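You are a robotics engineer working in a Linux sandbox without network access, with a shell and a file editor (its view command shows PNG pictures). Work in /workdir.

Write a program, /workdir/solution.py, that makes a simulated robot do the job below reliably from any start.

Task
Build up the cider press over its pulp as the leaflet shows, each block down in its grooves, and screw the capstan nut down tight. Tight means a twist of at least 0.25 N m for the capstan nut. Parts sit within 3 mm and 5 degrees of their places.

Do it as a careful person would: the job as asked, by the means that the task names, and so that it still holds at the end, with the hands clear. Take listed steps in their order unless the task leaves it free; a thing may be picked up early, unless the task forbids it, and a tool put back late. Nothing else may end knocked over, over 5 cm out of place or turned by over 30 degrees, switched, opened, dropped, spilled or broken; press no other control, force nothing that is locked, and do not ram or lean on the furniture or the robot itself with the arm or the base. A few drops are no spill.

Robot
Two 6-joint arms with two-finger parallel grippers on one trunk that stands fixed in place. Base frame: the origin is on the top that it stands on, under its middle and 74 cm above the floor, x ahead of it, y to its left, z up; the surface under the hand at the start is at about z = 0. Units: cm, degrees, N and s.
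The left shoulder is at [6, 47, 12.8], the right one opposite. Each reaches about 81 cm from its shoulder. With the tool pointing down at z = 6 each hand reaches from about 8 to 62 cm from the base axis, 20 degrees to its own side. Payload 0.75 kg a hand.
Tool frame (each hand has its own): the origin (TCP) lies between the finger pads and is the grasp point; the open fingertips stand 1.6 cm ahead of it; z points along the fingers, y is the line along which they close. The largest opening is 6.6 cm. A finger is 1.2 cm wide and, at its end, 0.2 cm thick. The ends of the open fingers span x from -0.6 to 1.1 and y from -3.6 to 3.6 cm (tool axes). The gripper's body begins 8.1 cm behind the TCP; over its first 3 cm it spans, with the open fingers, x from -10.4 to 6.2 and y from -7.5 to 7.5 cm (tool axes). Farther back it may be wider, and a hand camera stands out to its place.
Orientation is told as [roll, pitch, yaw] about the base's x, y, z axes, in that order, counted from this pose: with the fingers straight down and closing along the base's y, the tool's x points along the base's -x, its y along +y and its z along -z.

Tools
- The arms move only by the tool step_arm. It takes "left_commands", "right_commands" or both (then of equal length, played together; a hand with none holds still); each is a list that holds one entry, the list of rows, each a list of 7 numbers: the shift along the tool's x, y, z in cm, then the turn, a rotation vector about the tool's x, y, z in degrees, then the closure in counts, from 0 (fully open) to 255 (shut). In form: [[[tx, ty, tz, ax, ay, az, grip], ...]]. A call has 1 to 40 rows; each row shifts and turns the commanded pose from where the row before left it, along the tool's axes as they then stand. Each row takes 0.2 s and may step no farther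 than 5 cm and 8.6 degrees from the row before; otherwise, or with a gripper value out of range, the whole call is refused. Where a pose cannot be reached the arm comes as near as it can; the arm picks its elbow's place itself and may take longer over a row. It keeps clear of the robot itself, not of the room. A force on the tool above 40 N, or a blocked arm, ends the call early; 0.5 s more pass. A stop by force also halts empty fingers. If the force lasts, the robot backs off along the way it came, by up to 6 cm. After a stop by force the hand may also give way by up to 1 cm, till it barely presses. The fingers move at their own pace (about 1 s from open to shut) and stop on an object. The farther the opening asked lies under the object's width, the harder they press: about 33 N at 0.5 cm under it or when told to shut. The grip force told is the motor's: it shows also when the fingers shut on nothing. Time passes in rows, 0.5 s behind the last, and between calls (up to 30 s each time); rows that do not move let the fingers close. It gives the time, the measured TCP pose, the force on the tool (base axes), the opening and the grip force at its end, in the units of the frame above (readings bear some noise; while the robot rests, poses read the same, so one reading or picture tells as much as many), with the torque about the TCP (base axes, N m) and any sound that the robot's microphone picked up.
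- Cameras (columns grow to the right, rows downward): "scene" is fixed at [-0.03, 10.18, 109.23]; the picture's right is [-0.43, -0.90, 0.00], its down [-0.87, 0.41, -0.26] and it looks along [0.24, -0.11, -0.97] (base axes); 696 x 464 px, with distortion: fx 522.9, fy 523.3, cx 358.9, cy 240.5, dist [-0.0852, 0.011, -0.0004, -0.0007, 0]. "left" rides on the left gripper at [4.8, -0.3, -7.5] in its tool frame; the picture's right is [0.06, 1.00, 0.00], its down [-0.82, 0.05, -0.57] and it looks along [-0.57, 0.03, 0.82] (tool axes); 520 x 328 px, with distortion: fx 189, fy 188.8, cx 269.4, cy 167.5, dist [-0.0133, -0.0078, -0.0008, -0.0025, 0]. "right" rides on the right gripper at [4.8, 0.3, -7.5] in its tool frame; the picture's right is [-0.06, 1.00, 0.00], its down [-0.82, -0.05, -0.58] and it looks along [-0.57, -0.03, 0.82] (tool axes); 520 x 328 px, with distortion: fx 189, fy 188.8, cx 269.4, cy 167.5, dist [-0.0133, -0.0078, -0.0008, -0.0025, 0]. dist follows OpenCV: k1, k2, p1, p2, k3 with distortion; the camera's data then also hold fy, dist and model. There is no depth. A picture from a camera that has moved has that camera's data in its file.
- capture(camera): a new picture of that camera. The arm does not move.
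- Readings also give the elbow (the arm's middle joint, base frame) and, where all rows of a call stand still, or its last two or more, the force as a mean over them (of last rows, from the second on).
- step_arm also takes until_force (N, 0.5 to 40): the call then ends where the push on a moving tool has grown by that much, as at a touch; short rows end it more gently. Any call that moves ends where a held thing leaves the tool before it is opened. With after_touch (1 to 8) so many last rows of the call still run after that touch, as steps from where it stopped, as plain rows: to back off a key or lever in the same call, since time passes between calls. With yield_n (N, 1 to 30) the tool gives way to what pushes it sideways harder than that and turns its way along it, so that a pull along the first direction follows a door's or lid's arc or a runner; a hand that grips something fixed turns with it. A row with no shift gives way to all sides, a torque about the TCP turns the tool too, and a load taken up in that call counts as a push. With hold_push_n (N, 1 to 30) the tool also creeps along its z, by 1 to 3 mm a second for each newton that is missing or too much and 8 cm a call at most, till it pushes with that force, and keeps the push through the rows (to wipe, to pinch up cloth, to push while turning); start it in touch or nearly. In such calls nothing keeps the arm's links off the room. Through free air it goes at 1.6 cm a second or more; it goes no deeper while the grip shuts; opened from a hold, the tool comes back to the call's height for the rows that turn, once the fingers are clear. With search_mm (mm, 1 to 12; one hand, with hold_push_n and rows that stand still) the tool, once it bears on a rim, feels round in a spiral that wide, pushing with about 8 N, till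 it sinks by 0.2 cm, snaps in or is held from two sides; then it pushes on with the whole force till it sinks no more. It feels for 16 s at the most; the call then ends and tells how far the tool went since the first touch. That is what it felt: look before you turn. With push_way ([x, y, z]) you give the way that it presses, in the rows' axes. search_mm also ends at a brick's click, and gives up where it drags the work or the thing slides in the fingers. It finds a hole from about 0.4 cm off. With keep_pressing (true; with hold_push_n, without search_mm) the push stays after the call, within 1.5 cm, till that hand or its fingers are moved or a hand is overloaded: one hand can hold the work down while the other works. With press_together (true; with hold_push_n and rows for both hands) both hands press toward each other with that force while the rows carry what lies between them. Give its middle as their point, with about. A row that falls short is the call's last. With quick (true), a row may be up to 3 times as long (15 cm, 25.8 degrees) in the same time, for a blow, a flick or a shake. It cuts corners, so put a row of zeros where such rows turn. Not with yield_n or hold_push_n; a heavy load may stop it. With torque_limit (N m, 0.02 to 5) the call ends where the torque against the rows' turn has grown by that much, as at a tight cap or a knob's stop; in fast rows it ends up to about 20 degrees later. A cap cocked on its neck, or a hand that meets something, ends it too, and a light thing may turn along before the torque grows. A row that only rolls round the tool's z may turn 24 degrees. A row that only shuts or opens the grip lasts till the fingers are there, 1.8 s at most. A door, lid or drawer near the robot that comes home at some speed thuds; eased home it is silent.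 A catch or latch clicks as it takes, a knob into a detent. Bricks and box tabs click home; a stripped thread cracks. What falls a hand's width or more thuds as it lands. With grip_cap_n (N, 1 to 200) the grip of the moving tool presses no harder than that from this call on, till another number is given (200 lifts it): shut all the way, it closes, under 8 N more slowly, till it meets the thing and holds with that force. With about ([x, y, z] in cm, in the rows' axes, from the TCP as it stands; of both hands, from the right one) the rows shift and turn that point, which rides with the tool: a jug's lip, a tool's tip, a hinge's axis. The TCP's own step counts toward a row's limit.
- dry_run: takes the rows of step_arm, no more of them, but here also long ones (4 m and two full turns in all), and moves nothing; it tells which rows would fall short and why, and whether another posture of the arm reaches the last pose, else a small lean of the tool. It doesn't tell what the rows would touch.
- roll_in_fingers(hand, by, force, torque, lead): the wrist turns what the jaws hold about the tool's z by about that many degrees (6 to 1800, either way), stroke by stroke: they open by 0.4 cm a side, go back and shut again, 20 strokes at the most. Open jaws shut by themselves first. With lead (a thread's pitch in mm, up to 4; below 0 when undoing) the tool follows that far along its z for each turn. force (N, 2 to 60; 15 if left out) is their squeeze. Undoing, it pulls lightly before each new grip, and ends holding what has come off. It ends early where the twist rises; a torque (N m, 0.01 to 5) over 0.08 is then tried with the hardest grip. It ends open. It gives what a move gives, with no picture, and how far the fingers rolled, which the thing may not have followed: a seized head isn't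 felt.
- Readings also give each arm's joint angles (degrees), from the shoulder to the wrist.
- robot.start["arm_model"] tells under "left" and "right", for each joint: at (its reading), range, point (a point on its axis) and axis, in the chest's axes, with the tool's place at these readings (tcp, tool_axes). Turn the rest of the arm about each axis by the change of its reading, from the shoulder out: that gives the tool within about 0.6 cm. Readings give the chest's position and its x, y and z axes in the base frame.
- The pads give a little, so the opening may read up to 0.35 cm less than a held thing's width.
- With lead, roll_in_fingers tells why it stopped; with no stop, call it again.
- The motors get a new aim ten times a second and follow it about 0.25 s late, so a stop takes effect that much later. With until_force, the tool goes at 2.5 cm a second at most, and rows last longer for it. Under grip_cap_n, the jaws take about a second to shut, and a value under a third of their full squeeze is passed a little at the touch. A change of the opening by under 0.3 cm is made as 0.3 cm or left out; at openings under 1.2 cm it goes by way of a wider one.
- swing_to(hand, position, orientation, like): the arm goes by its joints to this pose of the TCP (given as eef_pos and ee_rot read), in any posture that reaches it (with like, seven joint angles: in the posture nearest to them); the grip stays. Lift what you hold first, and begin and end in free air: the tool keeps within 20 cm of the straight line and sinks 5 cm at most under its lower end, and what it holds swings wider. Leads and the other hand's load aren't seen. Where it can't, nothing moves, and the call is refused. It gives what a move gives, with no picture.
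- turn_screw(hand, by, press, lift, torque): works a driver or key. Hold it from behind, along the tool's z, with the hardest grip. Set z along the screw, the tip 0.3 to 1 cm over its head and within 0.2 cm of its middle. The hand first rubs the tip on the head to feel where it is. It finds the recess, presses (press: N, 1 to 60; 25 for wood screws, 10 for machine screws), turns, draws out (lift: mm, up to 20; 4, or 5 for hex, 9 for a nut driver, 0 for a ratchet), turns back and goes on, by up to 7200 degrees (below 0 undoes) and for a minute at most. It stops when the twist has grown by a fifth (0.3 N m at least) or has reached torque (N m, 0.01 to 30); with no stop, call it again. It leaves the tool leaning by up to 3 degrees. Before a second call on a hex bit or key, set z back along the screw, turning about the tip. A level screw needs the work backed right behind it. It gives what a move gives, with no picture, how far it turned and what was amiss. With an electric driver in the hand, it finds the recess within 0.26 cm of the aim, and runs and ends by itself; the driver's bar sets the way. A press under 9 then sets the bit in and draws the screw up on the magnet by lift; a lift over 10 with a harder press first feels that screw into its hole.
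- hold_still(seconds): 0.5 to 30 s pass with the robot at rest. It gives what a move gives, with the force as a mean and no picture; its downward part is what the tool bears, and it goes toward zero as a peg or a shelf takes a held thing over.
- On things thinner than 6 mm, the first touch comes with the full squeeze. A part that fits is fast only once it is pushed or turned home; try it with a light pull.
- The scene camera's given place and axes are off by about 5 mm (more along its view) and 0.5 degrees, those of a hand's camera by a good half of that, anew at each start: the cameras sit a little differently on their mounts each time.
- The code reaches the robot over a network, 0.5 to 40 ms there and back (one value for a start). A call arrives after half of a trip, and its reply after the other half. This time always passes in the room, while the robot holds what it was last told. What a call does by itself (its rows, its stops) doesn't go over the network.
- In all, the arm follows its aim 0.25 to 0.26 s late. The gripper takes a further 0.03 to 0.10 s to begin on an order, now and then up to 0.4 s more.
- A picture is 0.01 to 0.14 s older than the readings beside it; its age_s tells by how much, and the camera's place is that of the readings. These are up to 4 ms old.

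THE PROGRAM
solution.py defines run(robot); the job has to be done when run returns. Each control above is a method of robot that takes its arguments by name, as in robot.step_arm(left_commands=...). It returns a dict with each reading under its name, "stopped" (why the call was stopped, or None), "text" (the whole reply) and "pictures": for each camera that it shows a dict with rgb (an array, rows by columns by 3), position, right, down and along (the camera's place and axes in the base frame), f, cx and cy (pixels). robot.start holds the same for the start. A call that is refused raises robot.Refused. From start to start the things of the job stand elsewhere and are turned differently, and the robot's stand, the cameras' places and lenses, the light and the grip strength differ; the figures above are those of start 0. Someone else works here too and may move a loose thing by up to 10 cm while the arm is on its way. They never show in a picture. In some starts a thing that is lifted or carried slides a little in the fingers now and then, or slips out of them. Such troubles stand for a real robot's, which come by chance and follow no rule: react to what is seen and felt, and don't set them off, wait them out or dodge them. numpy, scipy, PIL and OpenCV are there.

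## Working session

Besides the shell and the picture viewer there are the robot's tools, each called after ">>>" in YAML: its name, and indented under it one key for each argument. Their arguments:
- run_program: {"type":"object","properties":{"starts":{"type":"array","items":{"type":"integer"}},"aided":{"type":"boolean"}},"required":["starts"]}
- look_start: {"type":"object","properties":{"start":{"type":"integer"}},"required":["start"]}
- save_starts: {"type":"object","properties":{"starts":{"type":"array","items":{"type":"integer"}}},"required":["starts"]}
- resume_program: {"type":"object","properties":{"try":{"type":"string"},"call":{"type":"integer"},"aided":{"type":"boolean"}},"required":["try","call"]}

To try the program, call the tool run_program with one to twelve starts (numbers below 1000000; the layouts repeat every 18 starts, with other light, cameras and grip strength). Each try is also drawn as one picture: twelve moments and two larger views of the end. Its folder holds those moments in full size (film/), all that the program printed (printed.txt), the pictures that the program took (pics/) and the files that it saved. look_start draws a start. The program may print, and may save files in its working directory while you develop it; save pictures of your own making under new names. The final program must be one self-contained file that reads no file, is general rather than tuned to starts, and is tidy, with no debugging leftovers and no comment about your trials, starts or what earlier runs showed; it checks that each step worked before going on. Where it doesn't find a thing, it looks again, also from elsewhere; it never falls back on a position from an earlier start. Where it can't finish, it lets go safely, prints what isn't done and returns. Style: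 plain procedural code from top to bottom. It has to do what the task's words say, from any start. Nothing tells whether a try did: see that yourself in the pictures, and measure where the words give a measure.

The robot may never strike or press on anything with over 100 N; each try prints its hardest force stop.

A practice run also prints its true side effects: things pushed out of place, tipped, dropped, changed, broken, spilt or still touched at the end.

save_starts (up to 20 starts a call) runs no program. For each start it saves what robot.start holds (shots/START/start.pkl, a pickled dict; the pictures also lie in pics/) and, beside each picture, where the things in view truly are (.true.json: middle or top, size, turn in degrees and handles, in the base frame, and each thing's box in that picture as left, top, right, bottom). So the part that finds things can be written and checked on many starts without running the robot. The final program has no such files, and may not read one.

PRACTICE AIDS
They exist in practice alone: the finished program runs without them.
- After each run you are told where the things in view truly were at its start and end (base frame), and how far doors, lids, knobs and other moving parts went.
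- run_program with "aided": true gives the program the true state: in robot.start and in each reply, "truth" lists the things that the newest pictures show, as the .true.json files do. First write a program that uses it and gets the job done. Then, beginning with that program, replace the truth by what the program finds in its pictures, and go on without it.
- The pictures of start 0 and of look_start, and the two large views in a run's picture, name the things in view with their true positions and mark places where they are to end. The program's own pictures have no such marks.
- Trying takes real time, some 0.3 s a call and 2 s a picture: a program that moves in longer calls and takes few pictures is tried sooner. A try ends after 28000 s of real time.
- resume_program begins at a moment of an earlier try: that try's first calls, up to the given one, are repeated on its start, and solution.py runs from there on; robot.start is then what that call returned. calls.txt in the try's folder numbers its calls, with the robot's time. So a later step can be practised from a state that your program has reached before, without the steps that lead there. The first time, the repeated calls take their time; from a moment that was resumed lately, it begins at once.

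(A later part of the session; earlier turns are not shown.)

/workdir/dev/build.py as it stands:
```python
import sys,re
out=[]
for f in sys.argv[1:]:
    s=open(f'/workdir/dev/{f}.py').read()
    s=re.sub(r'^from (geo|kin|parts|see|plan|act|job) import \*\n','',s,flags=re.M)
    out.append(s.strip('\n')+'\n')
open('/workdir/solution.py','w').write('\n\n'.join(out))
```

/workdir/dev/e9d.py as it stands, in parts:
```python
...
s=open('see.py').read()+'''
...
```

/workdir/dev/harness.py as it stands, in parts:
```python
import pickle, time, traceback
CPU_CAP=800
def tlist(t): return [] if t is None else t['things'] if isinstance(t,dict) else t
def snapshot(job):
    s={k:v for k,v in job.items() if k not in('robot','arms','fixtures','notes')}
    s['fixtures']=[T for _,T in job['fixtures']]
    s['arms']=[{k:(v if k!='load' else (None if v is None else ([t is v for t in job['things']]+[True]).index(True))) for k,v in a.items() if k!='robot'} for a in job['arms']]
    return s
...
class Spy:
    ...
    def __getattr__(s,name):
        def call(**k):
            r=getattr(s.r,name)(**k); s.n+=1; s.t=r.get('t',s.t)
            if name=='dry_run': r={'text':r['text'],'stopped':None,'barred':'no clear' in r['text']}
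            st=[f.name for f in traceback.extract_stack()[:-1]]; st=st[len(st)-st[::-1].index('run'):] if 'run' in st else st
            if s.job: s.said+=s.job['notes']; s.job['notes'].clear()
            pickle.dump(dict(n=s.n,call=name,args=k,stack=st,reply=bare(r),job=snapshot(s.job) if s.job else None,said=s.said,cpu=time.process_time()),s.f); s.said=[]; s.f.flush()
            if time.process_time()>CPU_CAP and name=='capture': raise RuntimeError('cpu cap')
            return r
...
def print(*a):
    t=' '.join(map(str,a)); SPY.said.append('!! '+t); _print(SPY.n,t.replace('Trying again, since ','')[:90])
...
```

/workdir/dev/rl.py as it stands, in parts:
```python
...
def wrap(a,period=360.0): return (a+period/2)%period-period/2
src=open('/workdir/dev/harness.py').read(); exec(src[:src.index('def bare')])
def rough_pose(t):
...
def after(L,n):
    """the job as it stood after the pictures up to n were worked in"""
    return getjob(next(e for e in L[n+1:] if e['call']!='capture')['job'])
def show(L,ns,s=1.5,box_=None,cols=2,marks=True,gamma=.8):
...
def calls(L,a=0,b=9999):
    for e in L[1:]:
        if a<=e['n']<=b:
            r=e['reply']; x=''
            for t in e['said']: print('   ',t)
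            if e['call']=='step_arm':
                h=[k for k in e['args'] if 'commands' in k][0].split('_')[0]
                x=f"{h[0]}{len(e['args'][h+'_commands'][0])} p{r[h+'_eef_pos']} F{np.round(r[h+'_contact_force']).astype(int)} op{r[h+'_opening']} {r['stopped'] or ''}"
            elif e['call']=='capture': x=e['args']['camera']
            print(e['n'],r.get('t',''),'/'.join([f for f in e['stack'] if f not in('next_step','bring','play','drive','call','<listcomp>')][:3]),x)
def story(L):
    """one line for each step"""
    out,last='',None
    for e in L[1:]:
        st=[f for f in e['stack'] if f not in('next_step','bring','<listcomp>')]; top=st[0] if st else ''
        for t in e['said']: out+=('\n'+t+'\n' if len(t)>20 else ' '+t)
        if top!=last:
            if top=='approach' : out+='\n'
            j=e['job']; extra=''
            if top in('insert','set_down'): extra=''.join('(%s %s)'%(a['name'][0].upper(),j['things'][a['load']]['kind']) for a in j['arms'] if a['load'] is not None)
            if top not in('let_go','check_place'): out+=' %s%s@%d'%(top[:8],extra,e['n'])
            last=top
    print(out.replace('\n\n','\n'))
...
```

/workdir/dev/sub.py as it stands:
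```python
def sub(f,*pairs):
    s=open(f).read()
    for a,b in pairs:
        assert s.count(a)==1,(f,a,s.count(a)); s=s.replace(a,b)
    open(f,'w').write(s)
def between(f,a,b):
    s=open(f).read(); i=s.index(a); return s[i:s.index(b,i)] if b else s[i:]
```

>>> run_program:
  starts: [218,219,221,224,225,226,228,230,231,232,233,242]
  aided: false

```text
start 218: the program ran to its end; ended at 968 s after 584 calls; force stops 0; side effects: none; picture: runs/031_start218/film.png
truly, at the start (base frame, cm): half plate middle [21.5, 23.1, 2.9], turned -116.0 degrees; half plate middle [39.2, 22.0, 2.9], turned -90.0 degrees; long block middle [24.8, -14.1, 2.4], turned -9.0 degrees; long block middle [46.7, -25.4, 2.4], turned -18.0 degrees; dark block middle [24.4, -30.2, 2.4], turned -70.0 degrees; dark block middle [41.7, -15.2, 2.4], turned 136.0 degrees; thrust bar middle [31.0, 35.0, 2.7], turned 0.0 degrees; brass collar middle [38.0, -30.5, 2.4], turned -90.0 degrees; capstan nut middle [26.2, -41.2, 1.7], turned 64.0 degrees; basket press middle [32.8, 0.5, 11.9], turned -90.0 degrees; cider press board middle [34.0, 0.5, 1.3], turned -90.0 degrees; cider press leaflet middle [63.0, 10.9, 13.3], turned -92.0 degrees
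truly, at the end (base frame, cm): half plate middle [37.7, 0.4, 15.5], turned -90.0 degrees; half plate middle [30.4, 0.5, 15.4], turned 90.0 degrees; long block middle [34.0, -2.8, 16.3], turned -1.0 degrees; long block middle [34.0, 3.8, 16.3], turned -1.0 degrees; dark block middle [30.8, 0.4, 18.3], turned -90.0 degrees; dark block middle [37.3, 0.5, 18.3], turned 90.0 degrees; thrust bar middle [34.1, 0.5, 19.7], turned 0.0 degrees; brass collar middle [34.0, 0.6, 20.6], turned 46.0 degrees; capstan nut middle [34.0, 0.5, 22.1], turned -152.0 degrees; yellow t-shirt middle [42.8, 60.9, 3.3], its own corners (two of the hem, then the upper outer ends) [[41.3, 56.5, 0.1], [40.9, 62.0, 0.1], [40.9, 70.8, 0.1], [48.0, 56.4, 0.1]], the middle of its top edge [43.0, 63.9, 5.7], 19% lying open
Trying again, since the half plate is not where it was.
Trying again, since the half plate slipped out of the left hand.
Trying again, since the nut slipped out of the right hand.
The press is built up and the nut is tight (0.62 N m).

start 219: the program ran to its end; ended at 1060 s after 519 calls; force stops 0; side effects: none; picture: runs/031_start219/film.png
truly, at the start (base frame, cm): half plate middle [20.2, 20.7, 2.9], turned 158.0 degrees; half plate middle [41.7, 19.7, 2.9], turned -113.0 degrees; long block middle [16.0, 1.3, 1.0], turned 94.0 degrees; long block middle [44.4, -26.2, 2.4], turned 90.0 degrees; dark block middle [26.5, -22.0, 2.4], turned 0.0 degrees; dark block middle [47.3, -7.7, 2.4], turned 104.0 degrees; thrust bar middle [31.0, 35.0, 2.7], turned 0.0 degrees; brass collar middle [38.0, -30.5, 2.4], turned -90.0 degrees; capstan nut middle [23.8, -33.3, 2.3], turned 61.0 degrees; basket press middle [32.8, 0.5, 11.9], turned -90.0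 degrees; cider press board middle [34.0, 0.5, 1.3], turned -90.0 degrees; cider press leaflet middle [62.2, 11.5, 13.3], turned -90.0 degrees
truly, at the end (base frame, cm): half plate middle [30.3, 0.5, 15.5], turned 90.0 degrees; half plate middle [37.6, 0.5, 15.4], turned -90.0 degrees; long block middle [34.0, 3.9, 16.3], turned 180.0 degrees; long block middle [34.0, -2.8, 16.3], turned 0.0 degrees; dark block middle [30.7, 0.5, 18.3], turned 90.0 degrees; dark block middle [37.3, 0.6, 18.3], turned 90.0 degrees; thrust bar middle [34.0, 0.5, 19.7], turned -180.0 degrees; brass collar middle [34.1, 0.4, 20.6], turned -61.0 degrees; capstan nut middle [34.0, 0.5, 22.1], turned -65.0 degrees; yellow t-shirt middle [42.8, 60.9, 3.3], its own corners (two of the hem, then the upper outer ends) [[41.3, 56.5, 0.1], [40.9, 62.0, 0.1], [40.9, 70.8, 0.1], [48.0, 56.4, 0.1]], the middle of its top edge [43.0, 63.9, 5.7], 19% lying open
Trying again, since the long block is not where it was.
The press is built up and the nut is tight (0.67 N m).

start 221: the program ran to its end; ended at 1041 s after 604 calls; force stops 0; side effects: none; picture: runs/031_start221/film.png
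truly, at the start (base frame, cm): half plate middle [22.0, 20.5, 2.9], turned -31.0 degrees; half plate middle [39.1, 22.0, 2.9], turned -90.0 degrees; long block middle [17.6, -33.5, 1.3], turned 88.0 degrees; long block middle [37.2, -38.3, 2.4], turned 140.0 degrees; dark block middle [26.0, -43.4, 1.0], turned 10.0 degrees; dark block middle [45.4, -21.0, 2.4], turned 156.0 degrees; thrust bar middle [31.0, 35.0, 2.7], turned 0.0 degrees; brass collar middle [38.0, -30.5, 2.4], turned -90.0 degrees; capstan nut middle [24.4, -28.9, 2.3], turned 77.0 degrees; yellow t-shirt middle [42.8, 60.9, 3.3], its own corners (two of the hem, then the upper outer ends) [[41.3, 56.5, 0.1], [40.9, 62.0, 0.1], [40.9, 70.8, 0.1], [48.0, 56.4, 0.1]], the middle of its top edge [43.0, 63.9, 5.7], 19% lying open; basket press middle [32.8, 0.5, 11.9], turned -90.0 degrees; cider press board middle [34.0, 0.5, 1.3], turned -90.0 degrees
truly, at the end (base frame, cm): half plate middle [30.3, 0.6, 15.5], turned 90.0 degrees; half plate middle [37.7, 0.6, 15.4], turned -90.0 degrees; long block middle [34.1, -2.7, 16.3], turned 179.0 degrees; long block middle [34.0, 3.8, 16.3], turned -180.0 degrees; dark block middle [37.3, 0.5, 18.3], turned -90.0 degrees; dark block middle [30.8, 0.5, 18.3], turned -90.0 degrees; thrust bar middle [34.0, 0.5, 19.7], turned 180.0 degrees; brass collar middle [34.1, 0.5, 20.6], turned -54.0 degrees; capstan nut middle [34.0, 0.5, 22.1], turned -33.0 degrees; yellow t-shirt middle [42.8, 60.9, 3.3], its own corners (two of the hem, then the upper outer ends) [[41.3, 56.5, 0.1], [40.9, 62.0, 0.1], [40.9, 70.8, 0.1], [48.0, 56.4, 0.1]], the middle of its top edge [43.0, 63.9, 5.7], 19% lying open
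The press is built up and the nut is tight (0.63 N m).

start 224: the program ran to its end; ended at 1053 s after 672 calls; force stops 0; side effects: none; picture: runs/031_start224/film.png
truly, at the start (base frame, cm): half plate middle [17.0, 24.4, 2.6], turned -157.0 degrees; half plate middle [43.5, 21.5, 2.9], turned -170.0 degrees; long block middle [26.7, -24.6, 2.4], turned -32.0 degrees; long block middle [47.9, -27.5, 2.4], turned -110.0 degrees; dark block middle [16.6, -24.7, 1.9], turned -113.0 degrees; dark block middle [46.9, -15.0, 2.4], turned -149.0 degrees; thrust bar middle [31.0, 35.0, 2.7], turned 0.0 degrees; brass collar middle [38.0, -30.5, 2.4], turned -90.0 degrees; capstan nut middle [17.5, -35.1, 1.7], turned -17.0 degrees; basket press middle [32.8, 0.5, 11.9], turned -90.0 degrees; cider press board middle [34.0, 0.5, 1.3], turned -90.0 degrees; cider press leaflet middle [63.1, 7.2, 13.3], turned -91.0 degrees
truly, at the end (base frame, cm): half plate middle [37.7, 0.6, 15.5], turned -90.0 degrees; half plate middle [30.4, 0.5, 15.4], turned 90.0 degrees; long block middle [34.1, -2.7, 16.3], turned -180.0 degrees; long block middle [34.0, 3.9, 16.3], turned -180.0 degrees; dark block middle [30.8, 0.5, 18.3], turned 90.0 degrees; dark block middle [37.3, 0.5, 18.3], turned -89.0 degrees; thrust bar middle [34.1, 0.4, 19.7], turned 0.0 degrees; brass collar middle [34.0, 0.6, 20.6], turned -76.0 degrees; capstan nut middle [34.0, 0.5, 22.1], turned 147.0 degrees; yellow t-shirt middle [42.8, 60.9, 3.3], its own corners (two of the hem, then the upper outer ends) [[41.3, 56.5, 0.1], [40.9, 62.0, 0.1], [40.9, 70.8, 0.1], [48.0, 56.4, 0.1]], the middle of its top edge [43.0, 63.9, 5.7], 19% lying open
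Trying again, since the nut slipped out of the right hand.
The press is built up and the nut is tight (0.63 N m).

start 225: the program ran to its end; ended at 1114 s after 717 calls; force stops 0; side effects: none; picture: runs/031_start225/film.png
truly, at the start (base frame, cm): half plate middle [24.1, 19.9, 2.9], turned -141.0 degrees; half plate middle [40.7, 20.8, 2.9], turned -80.0 degrees; long block middle [16.6, -2.1, 1.0], turned -85.0 degrees; long block middle [36.4, -23.0, 2.4], turned -39.0 degrees; dark block middle [17.4, -26.8, 2.1], turned 5.0 degrees; dark block middle [51.9, -13.1, 1.0], turned 93.0 degrees; thrust bar middle [31.0, 35.0, 2.7], turned 0.0 degrees; brass collar middle [38.0, -30.5, 2.4], turned -90.0 degrees; capstan nut middle [20.0, -37.6, 2.3], turned 176.0 degrees; basket press middle [32.8, 0.5, 11.9], turned -90.0 degrees; cider press board middle [34.0, 0.5, 1.3], turned -90.0 degrees; cider press leaflet middle [63.4, 1.5, 13.3], turned -91.0 degrees
truly, at the end (base frame, cm): half plate middle [30.4, 0.5, 15.4], turned 90.0 degrees; half plate middle [37.7, 0.5, 15.4], turned -90.0 degrees; long block middle [34.0, 3.8, 16.3], turned -180.0 degrees; long block middle [34.0, -2.8, 16.3], turned -180.0 degrees; dark block middle [37.3, 0.5, 18.3], turned 90.0 degrees; dark block middle [30.7, 0.5, 18.3], turned 90.0 degrees; thrust bar middle [34.0, 0.5, 19.7], turned 1.0 degrees; brass collar middle [34.1, 0.4, 20.6], turned -75.0 degrees; capstan nut middle [34.0, 0.5, 22.1], turned -67.0 degrees; yellow t-shirt middle [42.8, 60.9, 3.3], its own corners (two of the hem, then the upper outer ends) [[41.3, 56.5, 0.1], [40.9, 62.0, 0.1], [40.9, 70.8, 0.1], [48.0, 56.4, 0.1]], the middle of its top edge [43.0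, 63.9, 5.7], 19% lying open
Trying again, since the long block is not where it was.
The press is built up and the nut is tight (0.61 N m).

start 226: the program ran to its end; ended at 932 s after 727 calls; force stops 0; side effects: none; picture: runs/031_start226/film.png
truly, at the start (base frame, cm): half plate middle [18.3, 22.6, 2.7], turned -105.0 degrees; half plate middle [42.6, 14.9, 2.9], turned 56.0 degrees; long block middle [20.0, -20.8, 2.4], turned -145.0 degrees; long block middle [43.5, -28.3, 2.4], turned -15.0 degrees; dark block middle [24.8, -33.0, 2.4], turned -95.0 degrees; dark block middle [39.5, -18.8, 2.4], turned -27.0 degrees; thrust bar middle [31.0, 30.0, 2.7], turned 0.0 degrees; brass collar middle [38.0, -35.5, 2.4], turned -90.0 degrees; capstan nut middle [17.4, -35.7, 1.7], turned -61.0 degrees; basket press middle [32.8, -4.5, 11.9], turned -90.0 degrees; cider press board middle [34.0, -4.5, 1.3], turned -90.0 degrees; cider press leaflet middle [62.2, -10.8, 13.3], turned -92.0 degrees
truly, at the end (base frame, cm): half plate middle [30.5, -4.6, 15.4], turned 90.0 degrees; half plate middle [37.7, -4.6, 15.4], turned -90.0 degrees; long block middle [34.0, -1.2, 16.3], turned -180.0 degrees; long block middle [34.1, -7.9, 16.3], turned 0.0 degrees; dark block middle [37.3, -4.5, 18.3], turned -89.0 degrees; dark block middle [30.8, -4.4, 18.3], turned -89.0 degrees; thrust bar middle [34.0, -4.5, 19.7], turned 0.0 degrees; brass collar middle [34.1, -4.5, 20.6], turned -35.0 degrees; capstan nut middle [34.0, -4.5, 22.1], turned 63.0 degrees; yellow t-shirt middle [42.8, 55.9, 3.3], its own corners (two of the hem, then the upper outer ends) [[41.3, 51.5, 0.1], [40.9, 57.0, 0.1], [40.9, 65.8, 0.1], [48.0, 51.4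, 0.1]], the middle of its top edge [43.0, 58.9, 5.7], 19% lying open
The press is built up and the nut is tight (0.61 N m).

start 228: the program ran to its end; ended at 1067 s after 503 calls; force stops 0; side effects: none; picture: runs/031_start228/film.png
truly, at the start (base frame, cm): half plate middle [20.5, 23.7, 2.9], turned 138.0 degrees; half plate middle [41.6, 22.7, 2.9], turned 4.0 degrees; long block middle [23.3, -18.0, 2.4], turned 104.0 degrees; long block middle [47.3, -25.4, 2.4], turned -134.0 degrees; dark block middle [17.5, 1.9, 1.3], turned 93.0 degrees; dark block middle [33.3, -18.5, 2.4], turned -63.0 degrees; thrust bar middle [31.0, 35.0, 2.7], turned 0.0 degrees; brass collar middle [38.0, -30.5, 2.4], turned -90.0 degrees; capstan nut middle [17.5, -32.6, 1.7], turned -158.0 degrees; basket press middle [32.8, 0.5, 11.9], turned -90.0 degrees; cider press board middle [34.0, 0.5, 1.3], turned -90.0 degrees; cider press leaflet middle [61.9, 3.6, 13.3], turned -93.0 degrees
truly, at the end (base frame, cm): half plate middle [30.3, 0.5, 15.4], turned 90.0 degrees; half plate middle [37.6, 0.5, 15.4], turned -90.0 degrees; long block middle [34.0, 3.8, 16.3], turned 180.0 degrees; long block middle [34.0, -2.8, 16.3], turned 180.0 degrees; dark block middle [37.4, 0.5, 18.3], turned 90.0 degrees; dark block middle [30.8, 0.5, 18.3], turned -90.0 degrees; thrust bar middle [34.0, 0.4, 19.7], turned 0.0 degrees; brass collar middle [34.1, 0.5, 20.6], turned 155.0 degrees; capstan nut middle [34.0, 0.5, 22.1], turned 8.0 degrees; yellow t-shirt middle [42.8, 60.9, 3.3], its own corners (two of the hem, then the upper outer ends) [[41.3, 56.5, 0.1], [40.9, 62.0, 0.1], [40.9, 70.8, 0.1], [48.0, 56.4, 0.1]], the middle of its top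 edge [43.0, 63.9, 5.7], 19% lying open
Trying again, since the long block is not where it was.
Trying again, since the dark block slipped out of the left hand.
The press is built up and the nut is tight (0.67 N m).

start 230: the program ran to its end; ended at 1008 s after 633 calls; force stops 0; side effects: none; picture: runs/031_start230/film.png
truly, at the start (base frame, cm): half plate middle [18.8, 23.0, 2.8], turned -28.0 degrees; half plate middle [44.7, 21.2, 2.9], turned -115.0 degrees; long block middle [15.7, -14.0, 1.0], turned 99.0 degrees; long block middle [46.3, -27.1, 2.4], turned -73.0 degrees; dark block middle [26.5, -25.2, 2.4], turned -24.0 degrees; dark block middle [46.0, -14.0, 2.4], turned 159.0 degrees; thrust bar middle [31.0, 35.0, 2.7], turned 0.0 degrees; brass collar middle [38.0, -30.5, 2.4], turned -90.0 degrees; capstan nut middle [24.9, -36.7, 2.3], turned 71.0 degrees; basket press middle [32.8, 0.5, 11.9], turned -90.0 degrees; cider press board middle [34.0, 0.5, 1.3], turned -90.0 degrees
truly, at the end (base frame, cm): half plate middle [37.7, 0.4, 15.4], turned -90.0 degrees; half plate middle [30.4, 0.4, 15.4], turned 90.0 degrees; long block middle [34.0, 3.7, 16.3], turned 0.0 degrees; long block middle [34.0, -2.8, 16.3], turned 180.0 degrees; dark block middle [30.7, 0.4, 18.3], turned 90.0 degrees; dark block middle [37.2, 0.3, 18.3], turned 90.0 degrees; thrust bar middle [34.0, 0.4, 19.7], turned 180.0 degrees; brass collar middle [34.1, 0.4, 20.6], turned -72.0 degrees; capstan nut middle [34.0, 0.5, 22.1], turned -51.0 degrees; yellow t-shirt middle [42.8, 60.9, 3.3], its own corners (two of the hem, then the upper outer ends) [[41.3, 56.5, 0.1], [40.9, 62.0, 0.1], [40.9, 70.8, 0.1], [48.0, 56.4, 0.1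]], the middle of its top edge [43.0, 63.9, 5.7], 19% lying open
The press is built up and the nut is tight (0.60 N m).

start 231: the program ran to its end; ended at 1031 s after 514 calls; force stops 0; side effects: none; picture: runs/031_start231/film.png
truly, at the start (base frame, cm): half plate middle [23.2, 20.1, 2.9], turned -147.0 degrees; half plate middle [45.1, 20.7, 2.9], turned -99.0 degrees; long block middle [26.5, -15.5, 2.4], turned 0.0 degrees; long block middle [46.4, -31.9, 2.4], turned -6.0 degrees; dark block middle [19.9, -21.7, 2.4], turned -16.0 degrees; dark block middle [48.6, -7.1, 2.4], turned 78.0 degrees; thrust bar middle [31.0, 35.0, 2.7], turned 0.0 degrees; brass collar middle [38.0, -30.5, 2.4], turned -90.0 degrees; capstan nut middle [21.1, -37.5, 2.3], turned -26.0 degrees; basket press middle [32.8, 0.5, 11.9], turned -90.0 degrees; cider press board middle [34.0, 0.5, 1.3], turned -90.0 degrees; cider press leaflet middle [63.2, 0.2, 13.3], turned -91.0 degrees
truly, at the end (base frame, cm): half plate middle [37.6, 0.5, 15.4], turned -90.0 degrees; half plate middle [30.4, 0.5, 15.4], turned 90.0 degrees; long block middle [34.1, -2.8, 16.3], turned 0.0 degrees; long block middle [34.0, 3.8, 16.3], turned 0.0 degrees; dark block middle [30.7, 0.5, 18.3], turned 90.0 degrees; dark block middle [37.4, 0.4, 18.3], turned 90.0 degrees; thrust bar middle [34.0, 0.5, 19.7], turned 0.0 degrees; brass collar middle [33.9, 0.5, 20.6], turned -77.0 degrees; capstan nut middle [34.0, 0.5, 22.1], turned 83.0 degrees; yellow t-shirt middle [42.8, 60.9, 3.3], its own corners (two of the hem, then the upper outer ends) [[41.3, 56.5, 0.1], [40.9, 62.0, 0.1], [40.9, 70.8, 0.1], [48.0, 56.4, 0.1]], the middle of its top edge [43.0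, 63.9, 5.7], 19% lying open
Trying again, since the half plate is not where it was.
The press is built up and the nut is tight (0.71 N m).

start 232: the program ran to its end; ended at 1968 s after 1019 calls; force stops 0; side effects: none; picture: runs/031_start232/film.png
truly, at the start (base frame, cm): half plate middle [12.3, 22.5, 2.6], turned -71.0 degrees; half plate middle [37.2, 18.1, 2.9], turned 15.0 degrees; long block middle [17.5, -12.9, 2.4], turned 7.0 degrees; long block middle [39.9, -27.4, 2.4], turned -71.0 degrees; dark block middle [19.2, -20.9, 2.4], turned 67.0 degrees; dark block middle [43.0, 0.5, 2.4], turned -71.0 degrees; thrust bar middle [26.0, 35.0, 2.7], turned 0.0 degrees; brass collar middle [33.0, -30.5, 2.4], turned -90.0 degrees; capstan nut middle [20.6, -36.7, 2.3], turned -134.0 degrees; basket press middle [27.8, 0.5, 11.9], turned -90.0 degrees; cider press board middle [29.0, 0.5, 1.3], turned -90.0 degrees; cider press leaflet middle [58.9, -2.4, 13.3], turned -91.0 degrees
truly, at the end (base frame, cm): half plate middle [25.4, 0.7, 15.4], turned 90.0 degrees; half plate middle [32.7, 0.6, 15.4], turned -91.0 degrees; long block middle [29.0, -2.6, 16.3], turned 0.0 degrees; long block middle [29.0, 3.9, 16.3], turned -1.0 degrees; dark block middle [32.3, 0.5, 18.3], turned 90.0 degrees; dark block middle [25.8, 0.5, 18.3], turned -90.0 degrees; thrust bar middle [29.1, 0.4, 19.7], turned -180.0 degrees; brass collar middle [29.1, 0.5, 20.6], turned -114.0 degrees; capstan nut middle [29.0, 0.5, 22.1], turned 55.0 degrees; yellow t-shirt middle [37.8, 60.9, 3.3], its own corners (two of the hem, then the upper outer ends) [[36.3, 56.5, 0.1], [35.9, 62.0, 0.1], [35.9, 70.8, 0.1], [43.0, 56.4, 0.1]], the middle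 of its top edge [38.0, 63.9, 5.7], 19% lying open
Trying again, since the half plate slipped out of the left hand.
Trying again, since the dark block does not go in.
Trying again, since the right arm cannot reach there.
Trying again, since the dark block does not go in.
Trying again, since the long block lies 0.9 cm beside and 1.3 cm over its place.
Trying again, since the dark block lies 0.2 cm beside and -0.0 cm over its place.
Trying again, since the long block lies 0.3 cm beside and -0.0 cm over its place.
Trying again, since the dark block slipped out of the right hand.
Trying again, since the dark block slipped out of the right hand.
The press is built up and the nut is tight (0.65 N m).

start 233: the program ran to its end; ended at 1031 s after 719 calls; force stops 0; side effects: none; picture: runs/031_start233/film.png
truly, at the start (base frame, cm): half plate middle [16.4, 24.2, 2.5], turned 165.0 degrees; half plate middle [38.6, 16.4, 2.9], turned 10.0 degrees; long block middle [17.4, -16.9, 2.1], turned 143.0 degrees; long block middle [45.7, -25.1, 2.4], turned 129.0 degrees; dark block middle [17.3, -25.7, 2.1], turned 139.0 degrees; dark block middle [45.3, -16.0, 2.4], turned -152.0 degrees; thrust bar middle [31.0, 35.0, 2.7], turned 0.0 degrees; brass collar middle [38.0, -30.5, 2.4], turned -90.0 degrees; capstan nut middle [24.1, -37.1, 2.3], turned 174.0 degrees; basket press middle [32.8, 0.5, 11.9], turned -90.0 degrees; cider press board middle [34.0, 0.5, 1.3], turned -90.0 degrees; cider press leaflet middle [63.2, -1.2, 13.3], turned -90.0 degrees
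truly, at the end (base frame, cm): half plate middle [30.4, 0.4, 15.4], turned 90.0 degrees; half plate middle [37.6, 0.5, 15.4], turned -90.0 degrees; long block middle [34.0, 3.8, 16.3], turned 0.0 degrees; long block middle [34.1, -2.8, 16.3], turned 0.0 degrees; dark block middle [37.4, 0.5, 18.3], turned 90.0 degrees; dark block middle [30.8, 0.5, 18.3], turned -90.0 degrees; thrust bar middle [34.0, 0.4, 19.7], turned 180.0 degrees; brass collar middle [34.1, 0.5, 20.6], turned 66.0 degrees; capstan nut middle [34.0, 0.5, 22.1], turned -82.0 degrees; yellow t-shirt middle [42.8, 60.9, 3.3], its own corners (two of the hem, then the upper outer ends) [[41.3, 56.5, 0.1], [40.9, 62.0, 0.1], [40.9, 70.8, 0.1], [48.0, 56.4, 0.1]], the middle of its top edge [43.0, 63.9, 5.7], 19% lying open
The press is built up and the nut is tight (0.74 N m).

start 242: the program ran to its end; ended at 970 s after 745 calls; force stops 0; side effects: none; picture: runs/031_start242/film.png
truly, at the start (base frame, cm): half plate middle [17.0, 24.4, 2.6], turned -157.0 degrees; half plate middle [43.5, 21.5, 2.9], turned -170.0 degrees; long block middle [26.7, -24.6, 2.4], turned -32.0 degrees; long block middle [47.9, -27.5, 2.4], turned -110.0 degrees; dark block middle [16.6, -24.7, 1.9], turned -113.0 degrees; dark block middle [46.9, -15.0, 2.4], turned -149.0 degrees; thrust bar middle [31.0, 35.0, 2.7], turned 0.0 degrees; brass collar middle [38.0, -30.5, 2.4], turned -90.0 degrees; capstan nut middle [17.5, -35.1, 1.7], turned -17.0 degrees; basket press middle [32.8, 0.5, 11.9], turned -90.0 degrees; cider press board middle [34.0, 0.5, 1.3], turned -90.0 degrees; cider press leaflet middle [63.1, 7.2, 13.3], turned -91.0 degrees
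truly, at the end (base frame, cm): half plate middle [37.7, 0.6, 15.4], turned -90.0 degrees; half plate middle [30.4, 0.6, 15.4], turned 90.0 degrees; long block middle [34.1, -2.7, 16.3], turned -180.0 degrees; long block middle [34.0, 3.9, 16.3], turned -180.0 degrees; dark block middle [30.7, 0.4, 18.3], turned 90.0 degrees; dark block middle [37.3, 0.4, 18.3], turned -90.0 degrees; thrust bar middle [34.0, 0.4, 19.7], turned -180.0 degrees; brass collar middle [34.0, 0.5, 20.6], turned -89.0 degrees; capstan nut middle [34.0, 0.5, 22.1], turned 99.0 degrees; yellow t-shirt middle [42.8, 60.9, 3.3], its own corners (two of the hem, then the upper outer ends) [[41.3, 56.5, 0.1], [40.9, 62.0, 0.1], [40.9, 70.8, 0.1], [48.0, 56.4, 0.1]], the middle of its top edge [43.0, 63.9, 5.7], 19% lying open
Trying again, since the half plate is not where it was.
Trying again, since the right arm was stopped: row 5 (row 5: the arm would meet the robot's body; short by 0.2 cm and 4.0 degrees).
The press is built up and the nut is tight (0.60 N m).
```

```bash
cd /workdir; cat runs/031_start232/printed.txt; ls runs/031_start232/pics | grep png | wc -l; grep -vc dry_run runs/031_start232/calls.txt; grep -c dry_run runs/031_*/calls.txt
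```

```text
Trying again, since the half plate slipped out of the left hand.
Trying again, since the dark block does not go in.
Trying again, since the right arm cannot reach there.
Trying again, since the dark block does not go in.
Trying again, since the long block lies 0.9 cm beside and 1.3 cm over its place.
Trying again, since the dark block lies 0.2 cm beside and -0.0 cm over its place.
Trying again, since the long block lies 0.3 cm beside and -0.0 cm over its place.
Trying again, since the dark block slipped out of the right hand.
Trying again, since the dark block slipped out of the right hand.
The press is built up and the nut is tight (0.65 N m).
323
886
runs/031_start218/calls.txt:184
runs/031_start219/calls.txt:103
runs/031_start221/calls.txt:214
runs/031_start224/calls.txt:233
runs/031_start225/calls.txt:260
runs/031_start226/calls.txt:327
runs/031_start228/calls.txt:107
runs/031_start230/calls.txt:172
runs/031_start231/calls.txt:117
runs/031_start232/calls.txt:133
runs/031_start233/calls.txt:328
runs/031_start242/calls.txt:363
```

View /workdir/runs/031_start232/film.png

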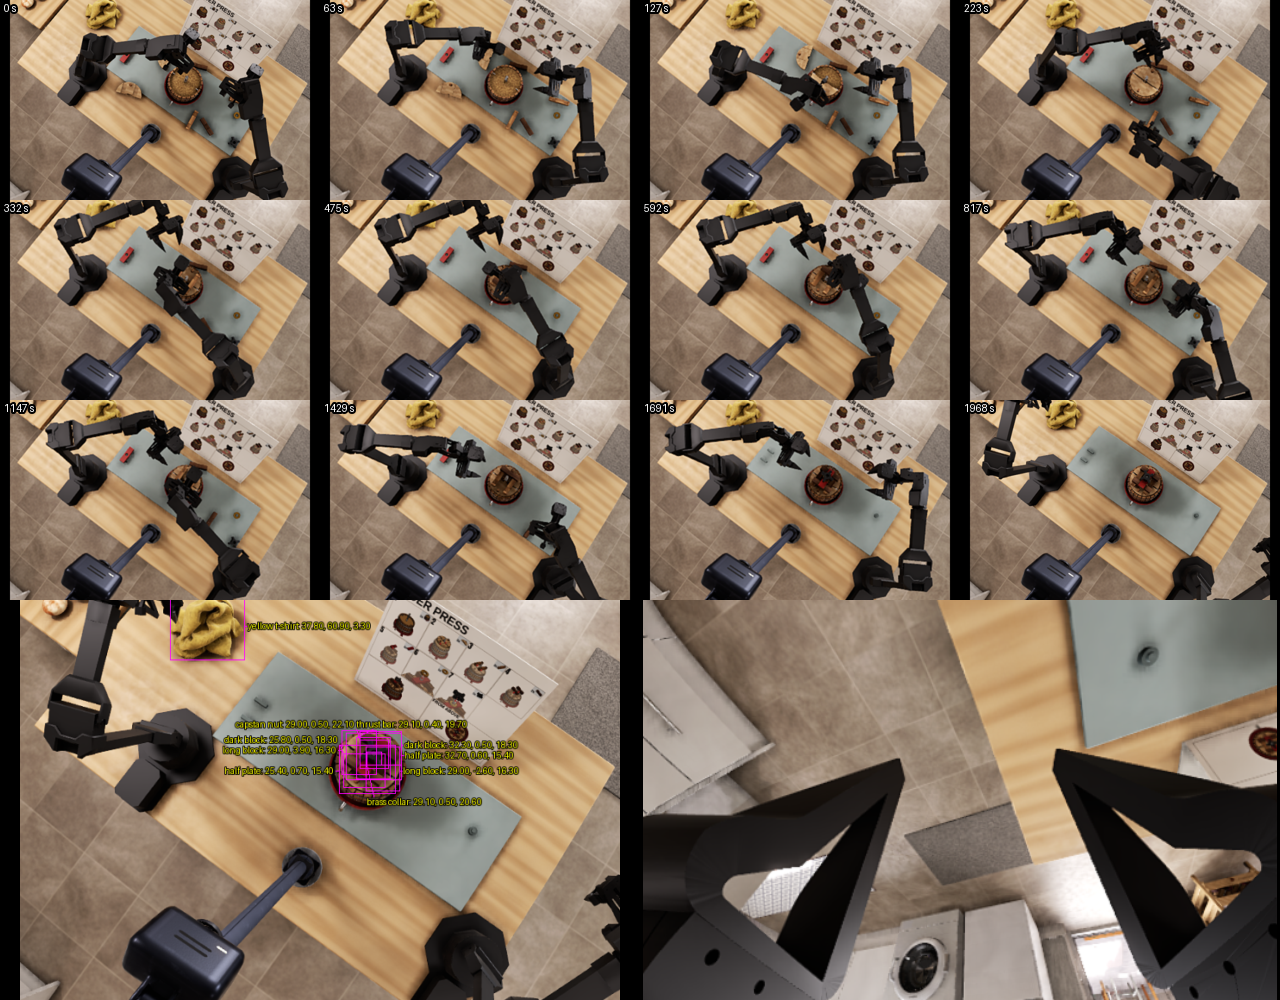

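```bash
cd /workdir/dev; export OPENBLAS_NUM_THREADS=1; grep -v dry_run ../runs/031_start232/calls.txt | awk '$2>430 && $2<860 {printf "%s%s ", ($4=="capture"?"c":""), ($4=="capture"?int($2):".")}'; echo; python3 - <<'E'
import glob,os,json
d='/workdir/runs/031_start232/'
fs=sorted([p for p in glob.glob(d+'pics/*.png') if not os.path.basename(p).startswith('000')],key=lambda p:int(os.path.basename(p).split('_')[0]))
ts=[float(l.split()[1]) for l in open(d+'calls.txt') if l.split()[-1]=='capture']
print(len(fs),len(ts))
print(' '.join('%s@%d'%(os.path.basename(f)[:-4].replace('_right','R').replace('_left','L'),t) for f,t in zip(fs,ts) if 430<t<860))
E
```

```text
. c430 c430 . . . c437 c437 . . . . c443 c443 . . . c450 c450 . . . . . . . . . . . c464 c464 . . . c470 c470 . . . c484 . . . . . . . . c495 . c501 c502 c502 . c521 . c528 . . . c533 . . c548 c548 . . . . c556 c556 . c560 c560 . . . c566 c566 . . . . . c575 c575 . . . . . . . . . c587 c587 . . . . c595 c595 . . . . . . . . . . . c608 c608 . . . . c626 . . . . . . . . c640 c641 c641 . c658 . c664 . . . c669 . c676 c676 . . c682 c682 . c686 c686 . . . . c694 c694 . . . c699 c699 . . . c705 c705 . . . . . . . . . . . c718 c718 . . . . . . . c728 c728 . . . c734 c734 . . . . . . c743 c743 . . . c750 c750 . . . . . c758 c758 . . . c769 . . . . . . . . c782 c785 c785 . c796 c798 c798 . c816 . c822 . c849 
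320 320
218R@430 219L@430 223R@437 224L@437 229R@443 230L@443 235R@450 236L@450 248R@464 249L@464 253R@470 254L@470 259R@484 268L@495 271R@501 272L@502 273R@502 275R@521 278R@528 282R@533 285R@548 286L@548 291R@556 292L@556 295R@560 296L@560 300R@566 301L@566 307R@575 308L@575 318R@587 319L@587 325R@595 326L@595 338R@608 339L@608 345R@626 354R@640 355L@641 356R@641 359R@658 361R@664 365R@669 367R@676 368L@676 371R@682 372L@682 374R@686 375L@686 381R@694 382L@694 386R@699 387L@699 391R@705 392L@705 404R@718 405L@718 413R@728 414L@728 419R@734 420L@734 427R@743 428L@743 432R@750 433L@750 439R@758 440L@758 444R@769 454R@782 455L@785 456R@785 458L@796 459L@798 460R@798 463R@816 465L@822 467L@849
```

```bash
cd /workdir/dev; python3 - <<'E'
import cv2,numpy as np
d='/workdir/runs/031_start232/pics/'
ims=[]
for n in ('291_right','292_left','300_right','301_left','338_right','339_left','381_right','382_left'):
    im=cv2.imread(d+n+'.png'); im=(255*(im/255.)**0.7).astype(np.uint8)
    im=cv2.resize(im[20:260,120:420] if 'left' in n else im[40:328,90:450],(600,480),interpolation=cv2.INTER_CUBIC); cv2.putText(im,n,(4,18),0,.6,(0,255,255),2); ims.append(im)
cv2.imwrite('/workdir/v/a.png',np.vstack([np.hstack(ims[0:8:2]),np.hstack(ims[1:8:2])]))
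E
```

```text
(no output)
```

View /workdir/v/a.png

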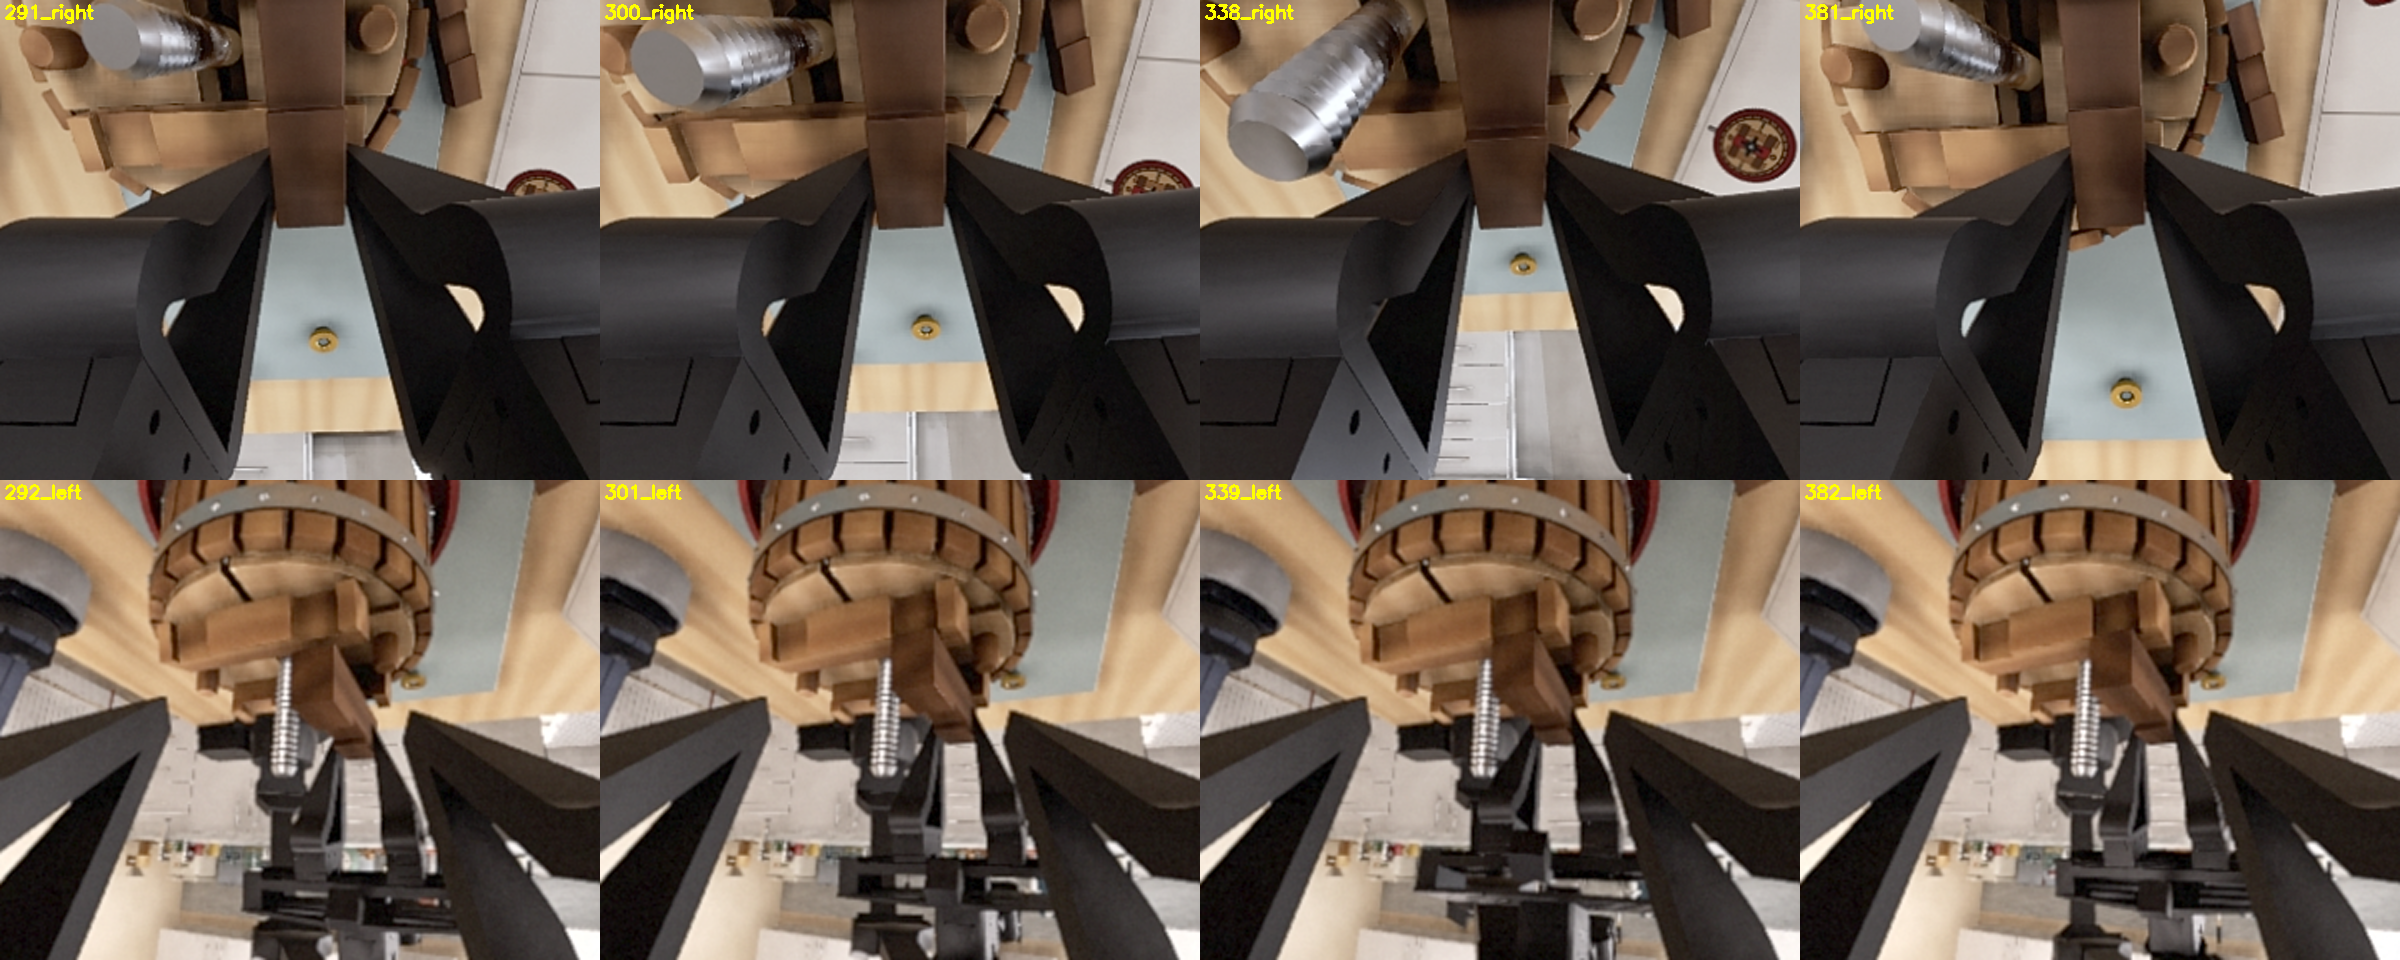

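```bash
cd /workdir/dev; export OPENBLAS_NUM_THREADS=1; sed -i 's/^CPU_CAP=800/CPU_CAP=1200/' harness.py; python3 - <<'E'
from sub import *
sub('harness.py',("job=snapshot(s.job) if s.job else None","job=snapshot(s.job) if s.job and name!='dry_run' else None"))
sub('rl.py',("for e in L[n+1:] if e['call']!='capture')","for e in L[n+1:] if e['call'] not in('capture','dry_run'))"),
("        if a<=e['n']<=b:\n            r=e","        if a<=e['n']<=b and e['call']!='dry_run':\n            r=e"),
("            if top in('insert','set_down'):","            if top in('insert','set_down') and j:"))
E
python3 build.py geo kin parts see plan act job harness
```

```text
(no output)
```

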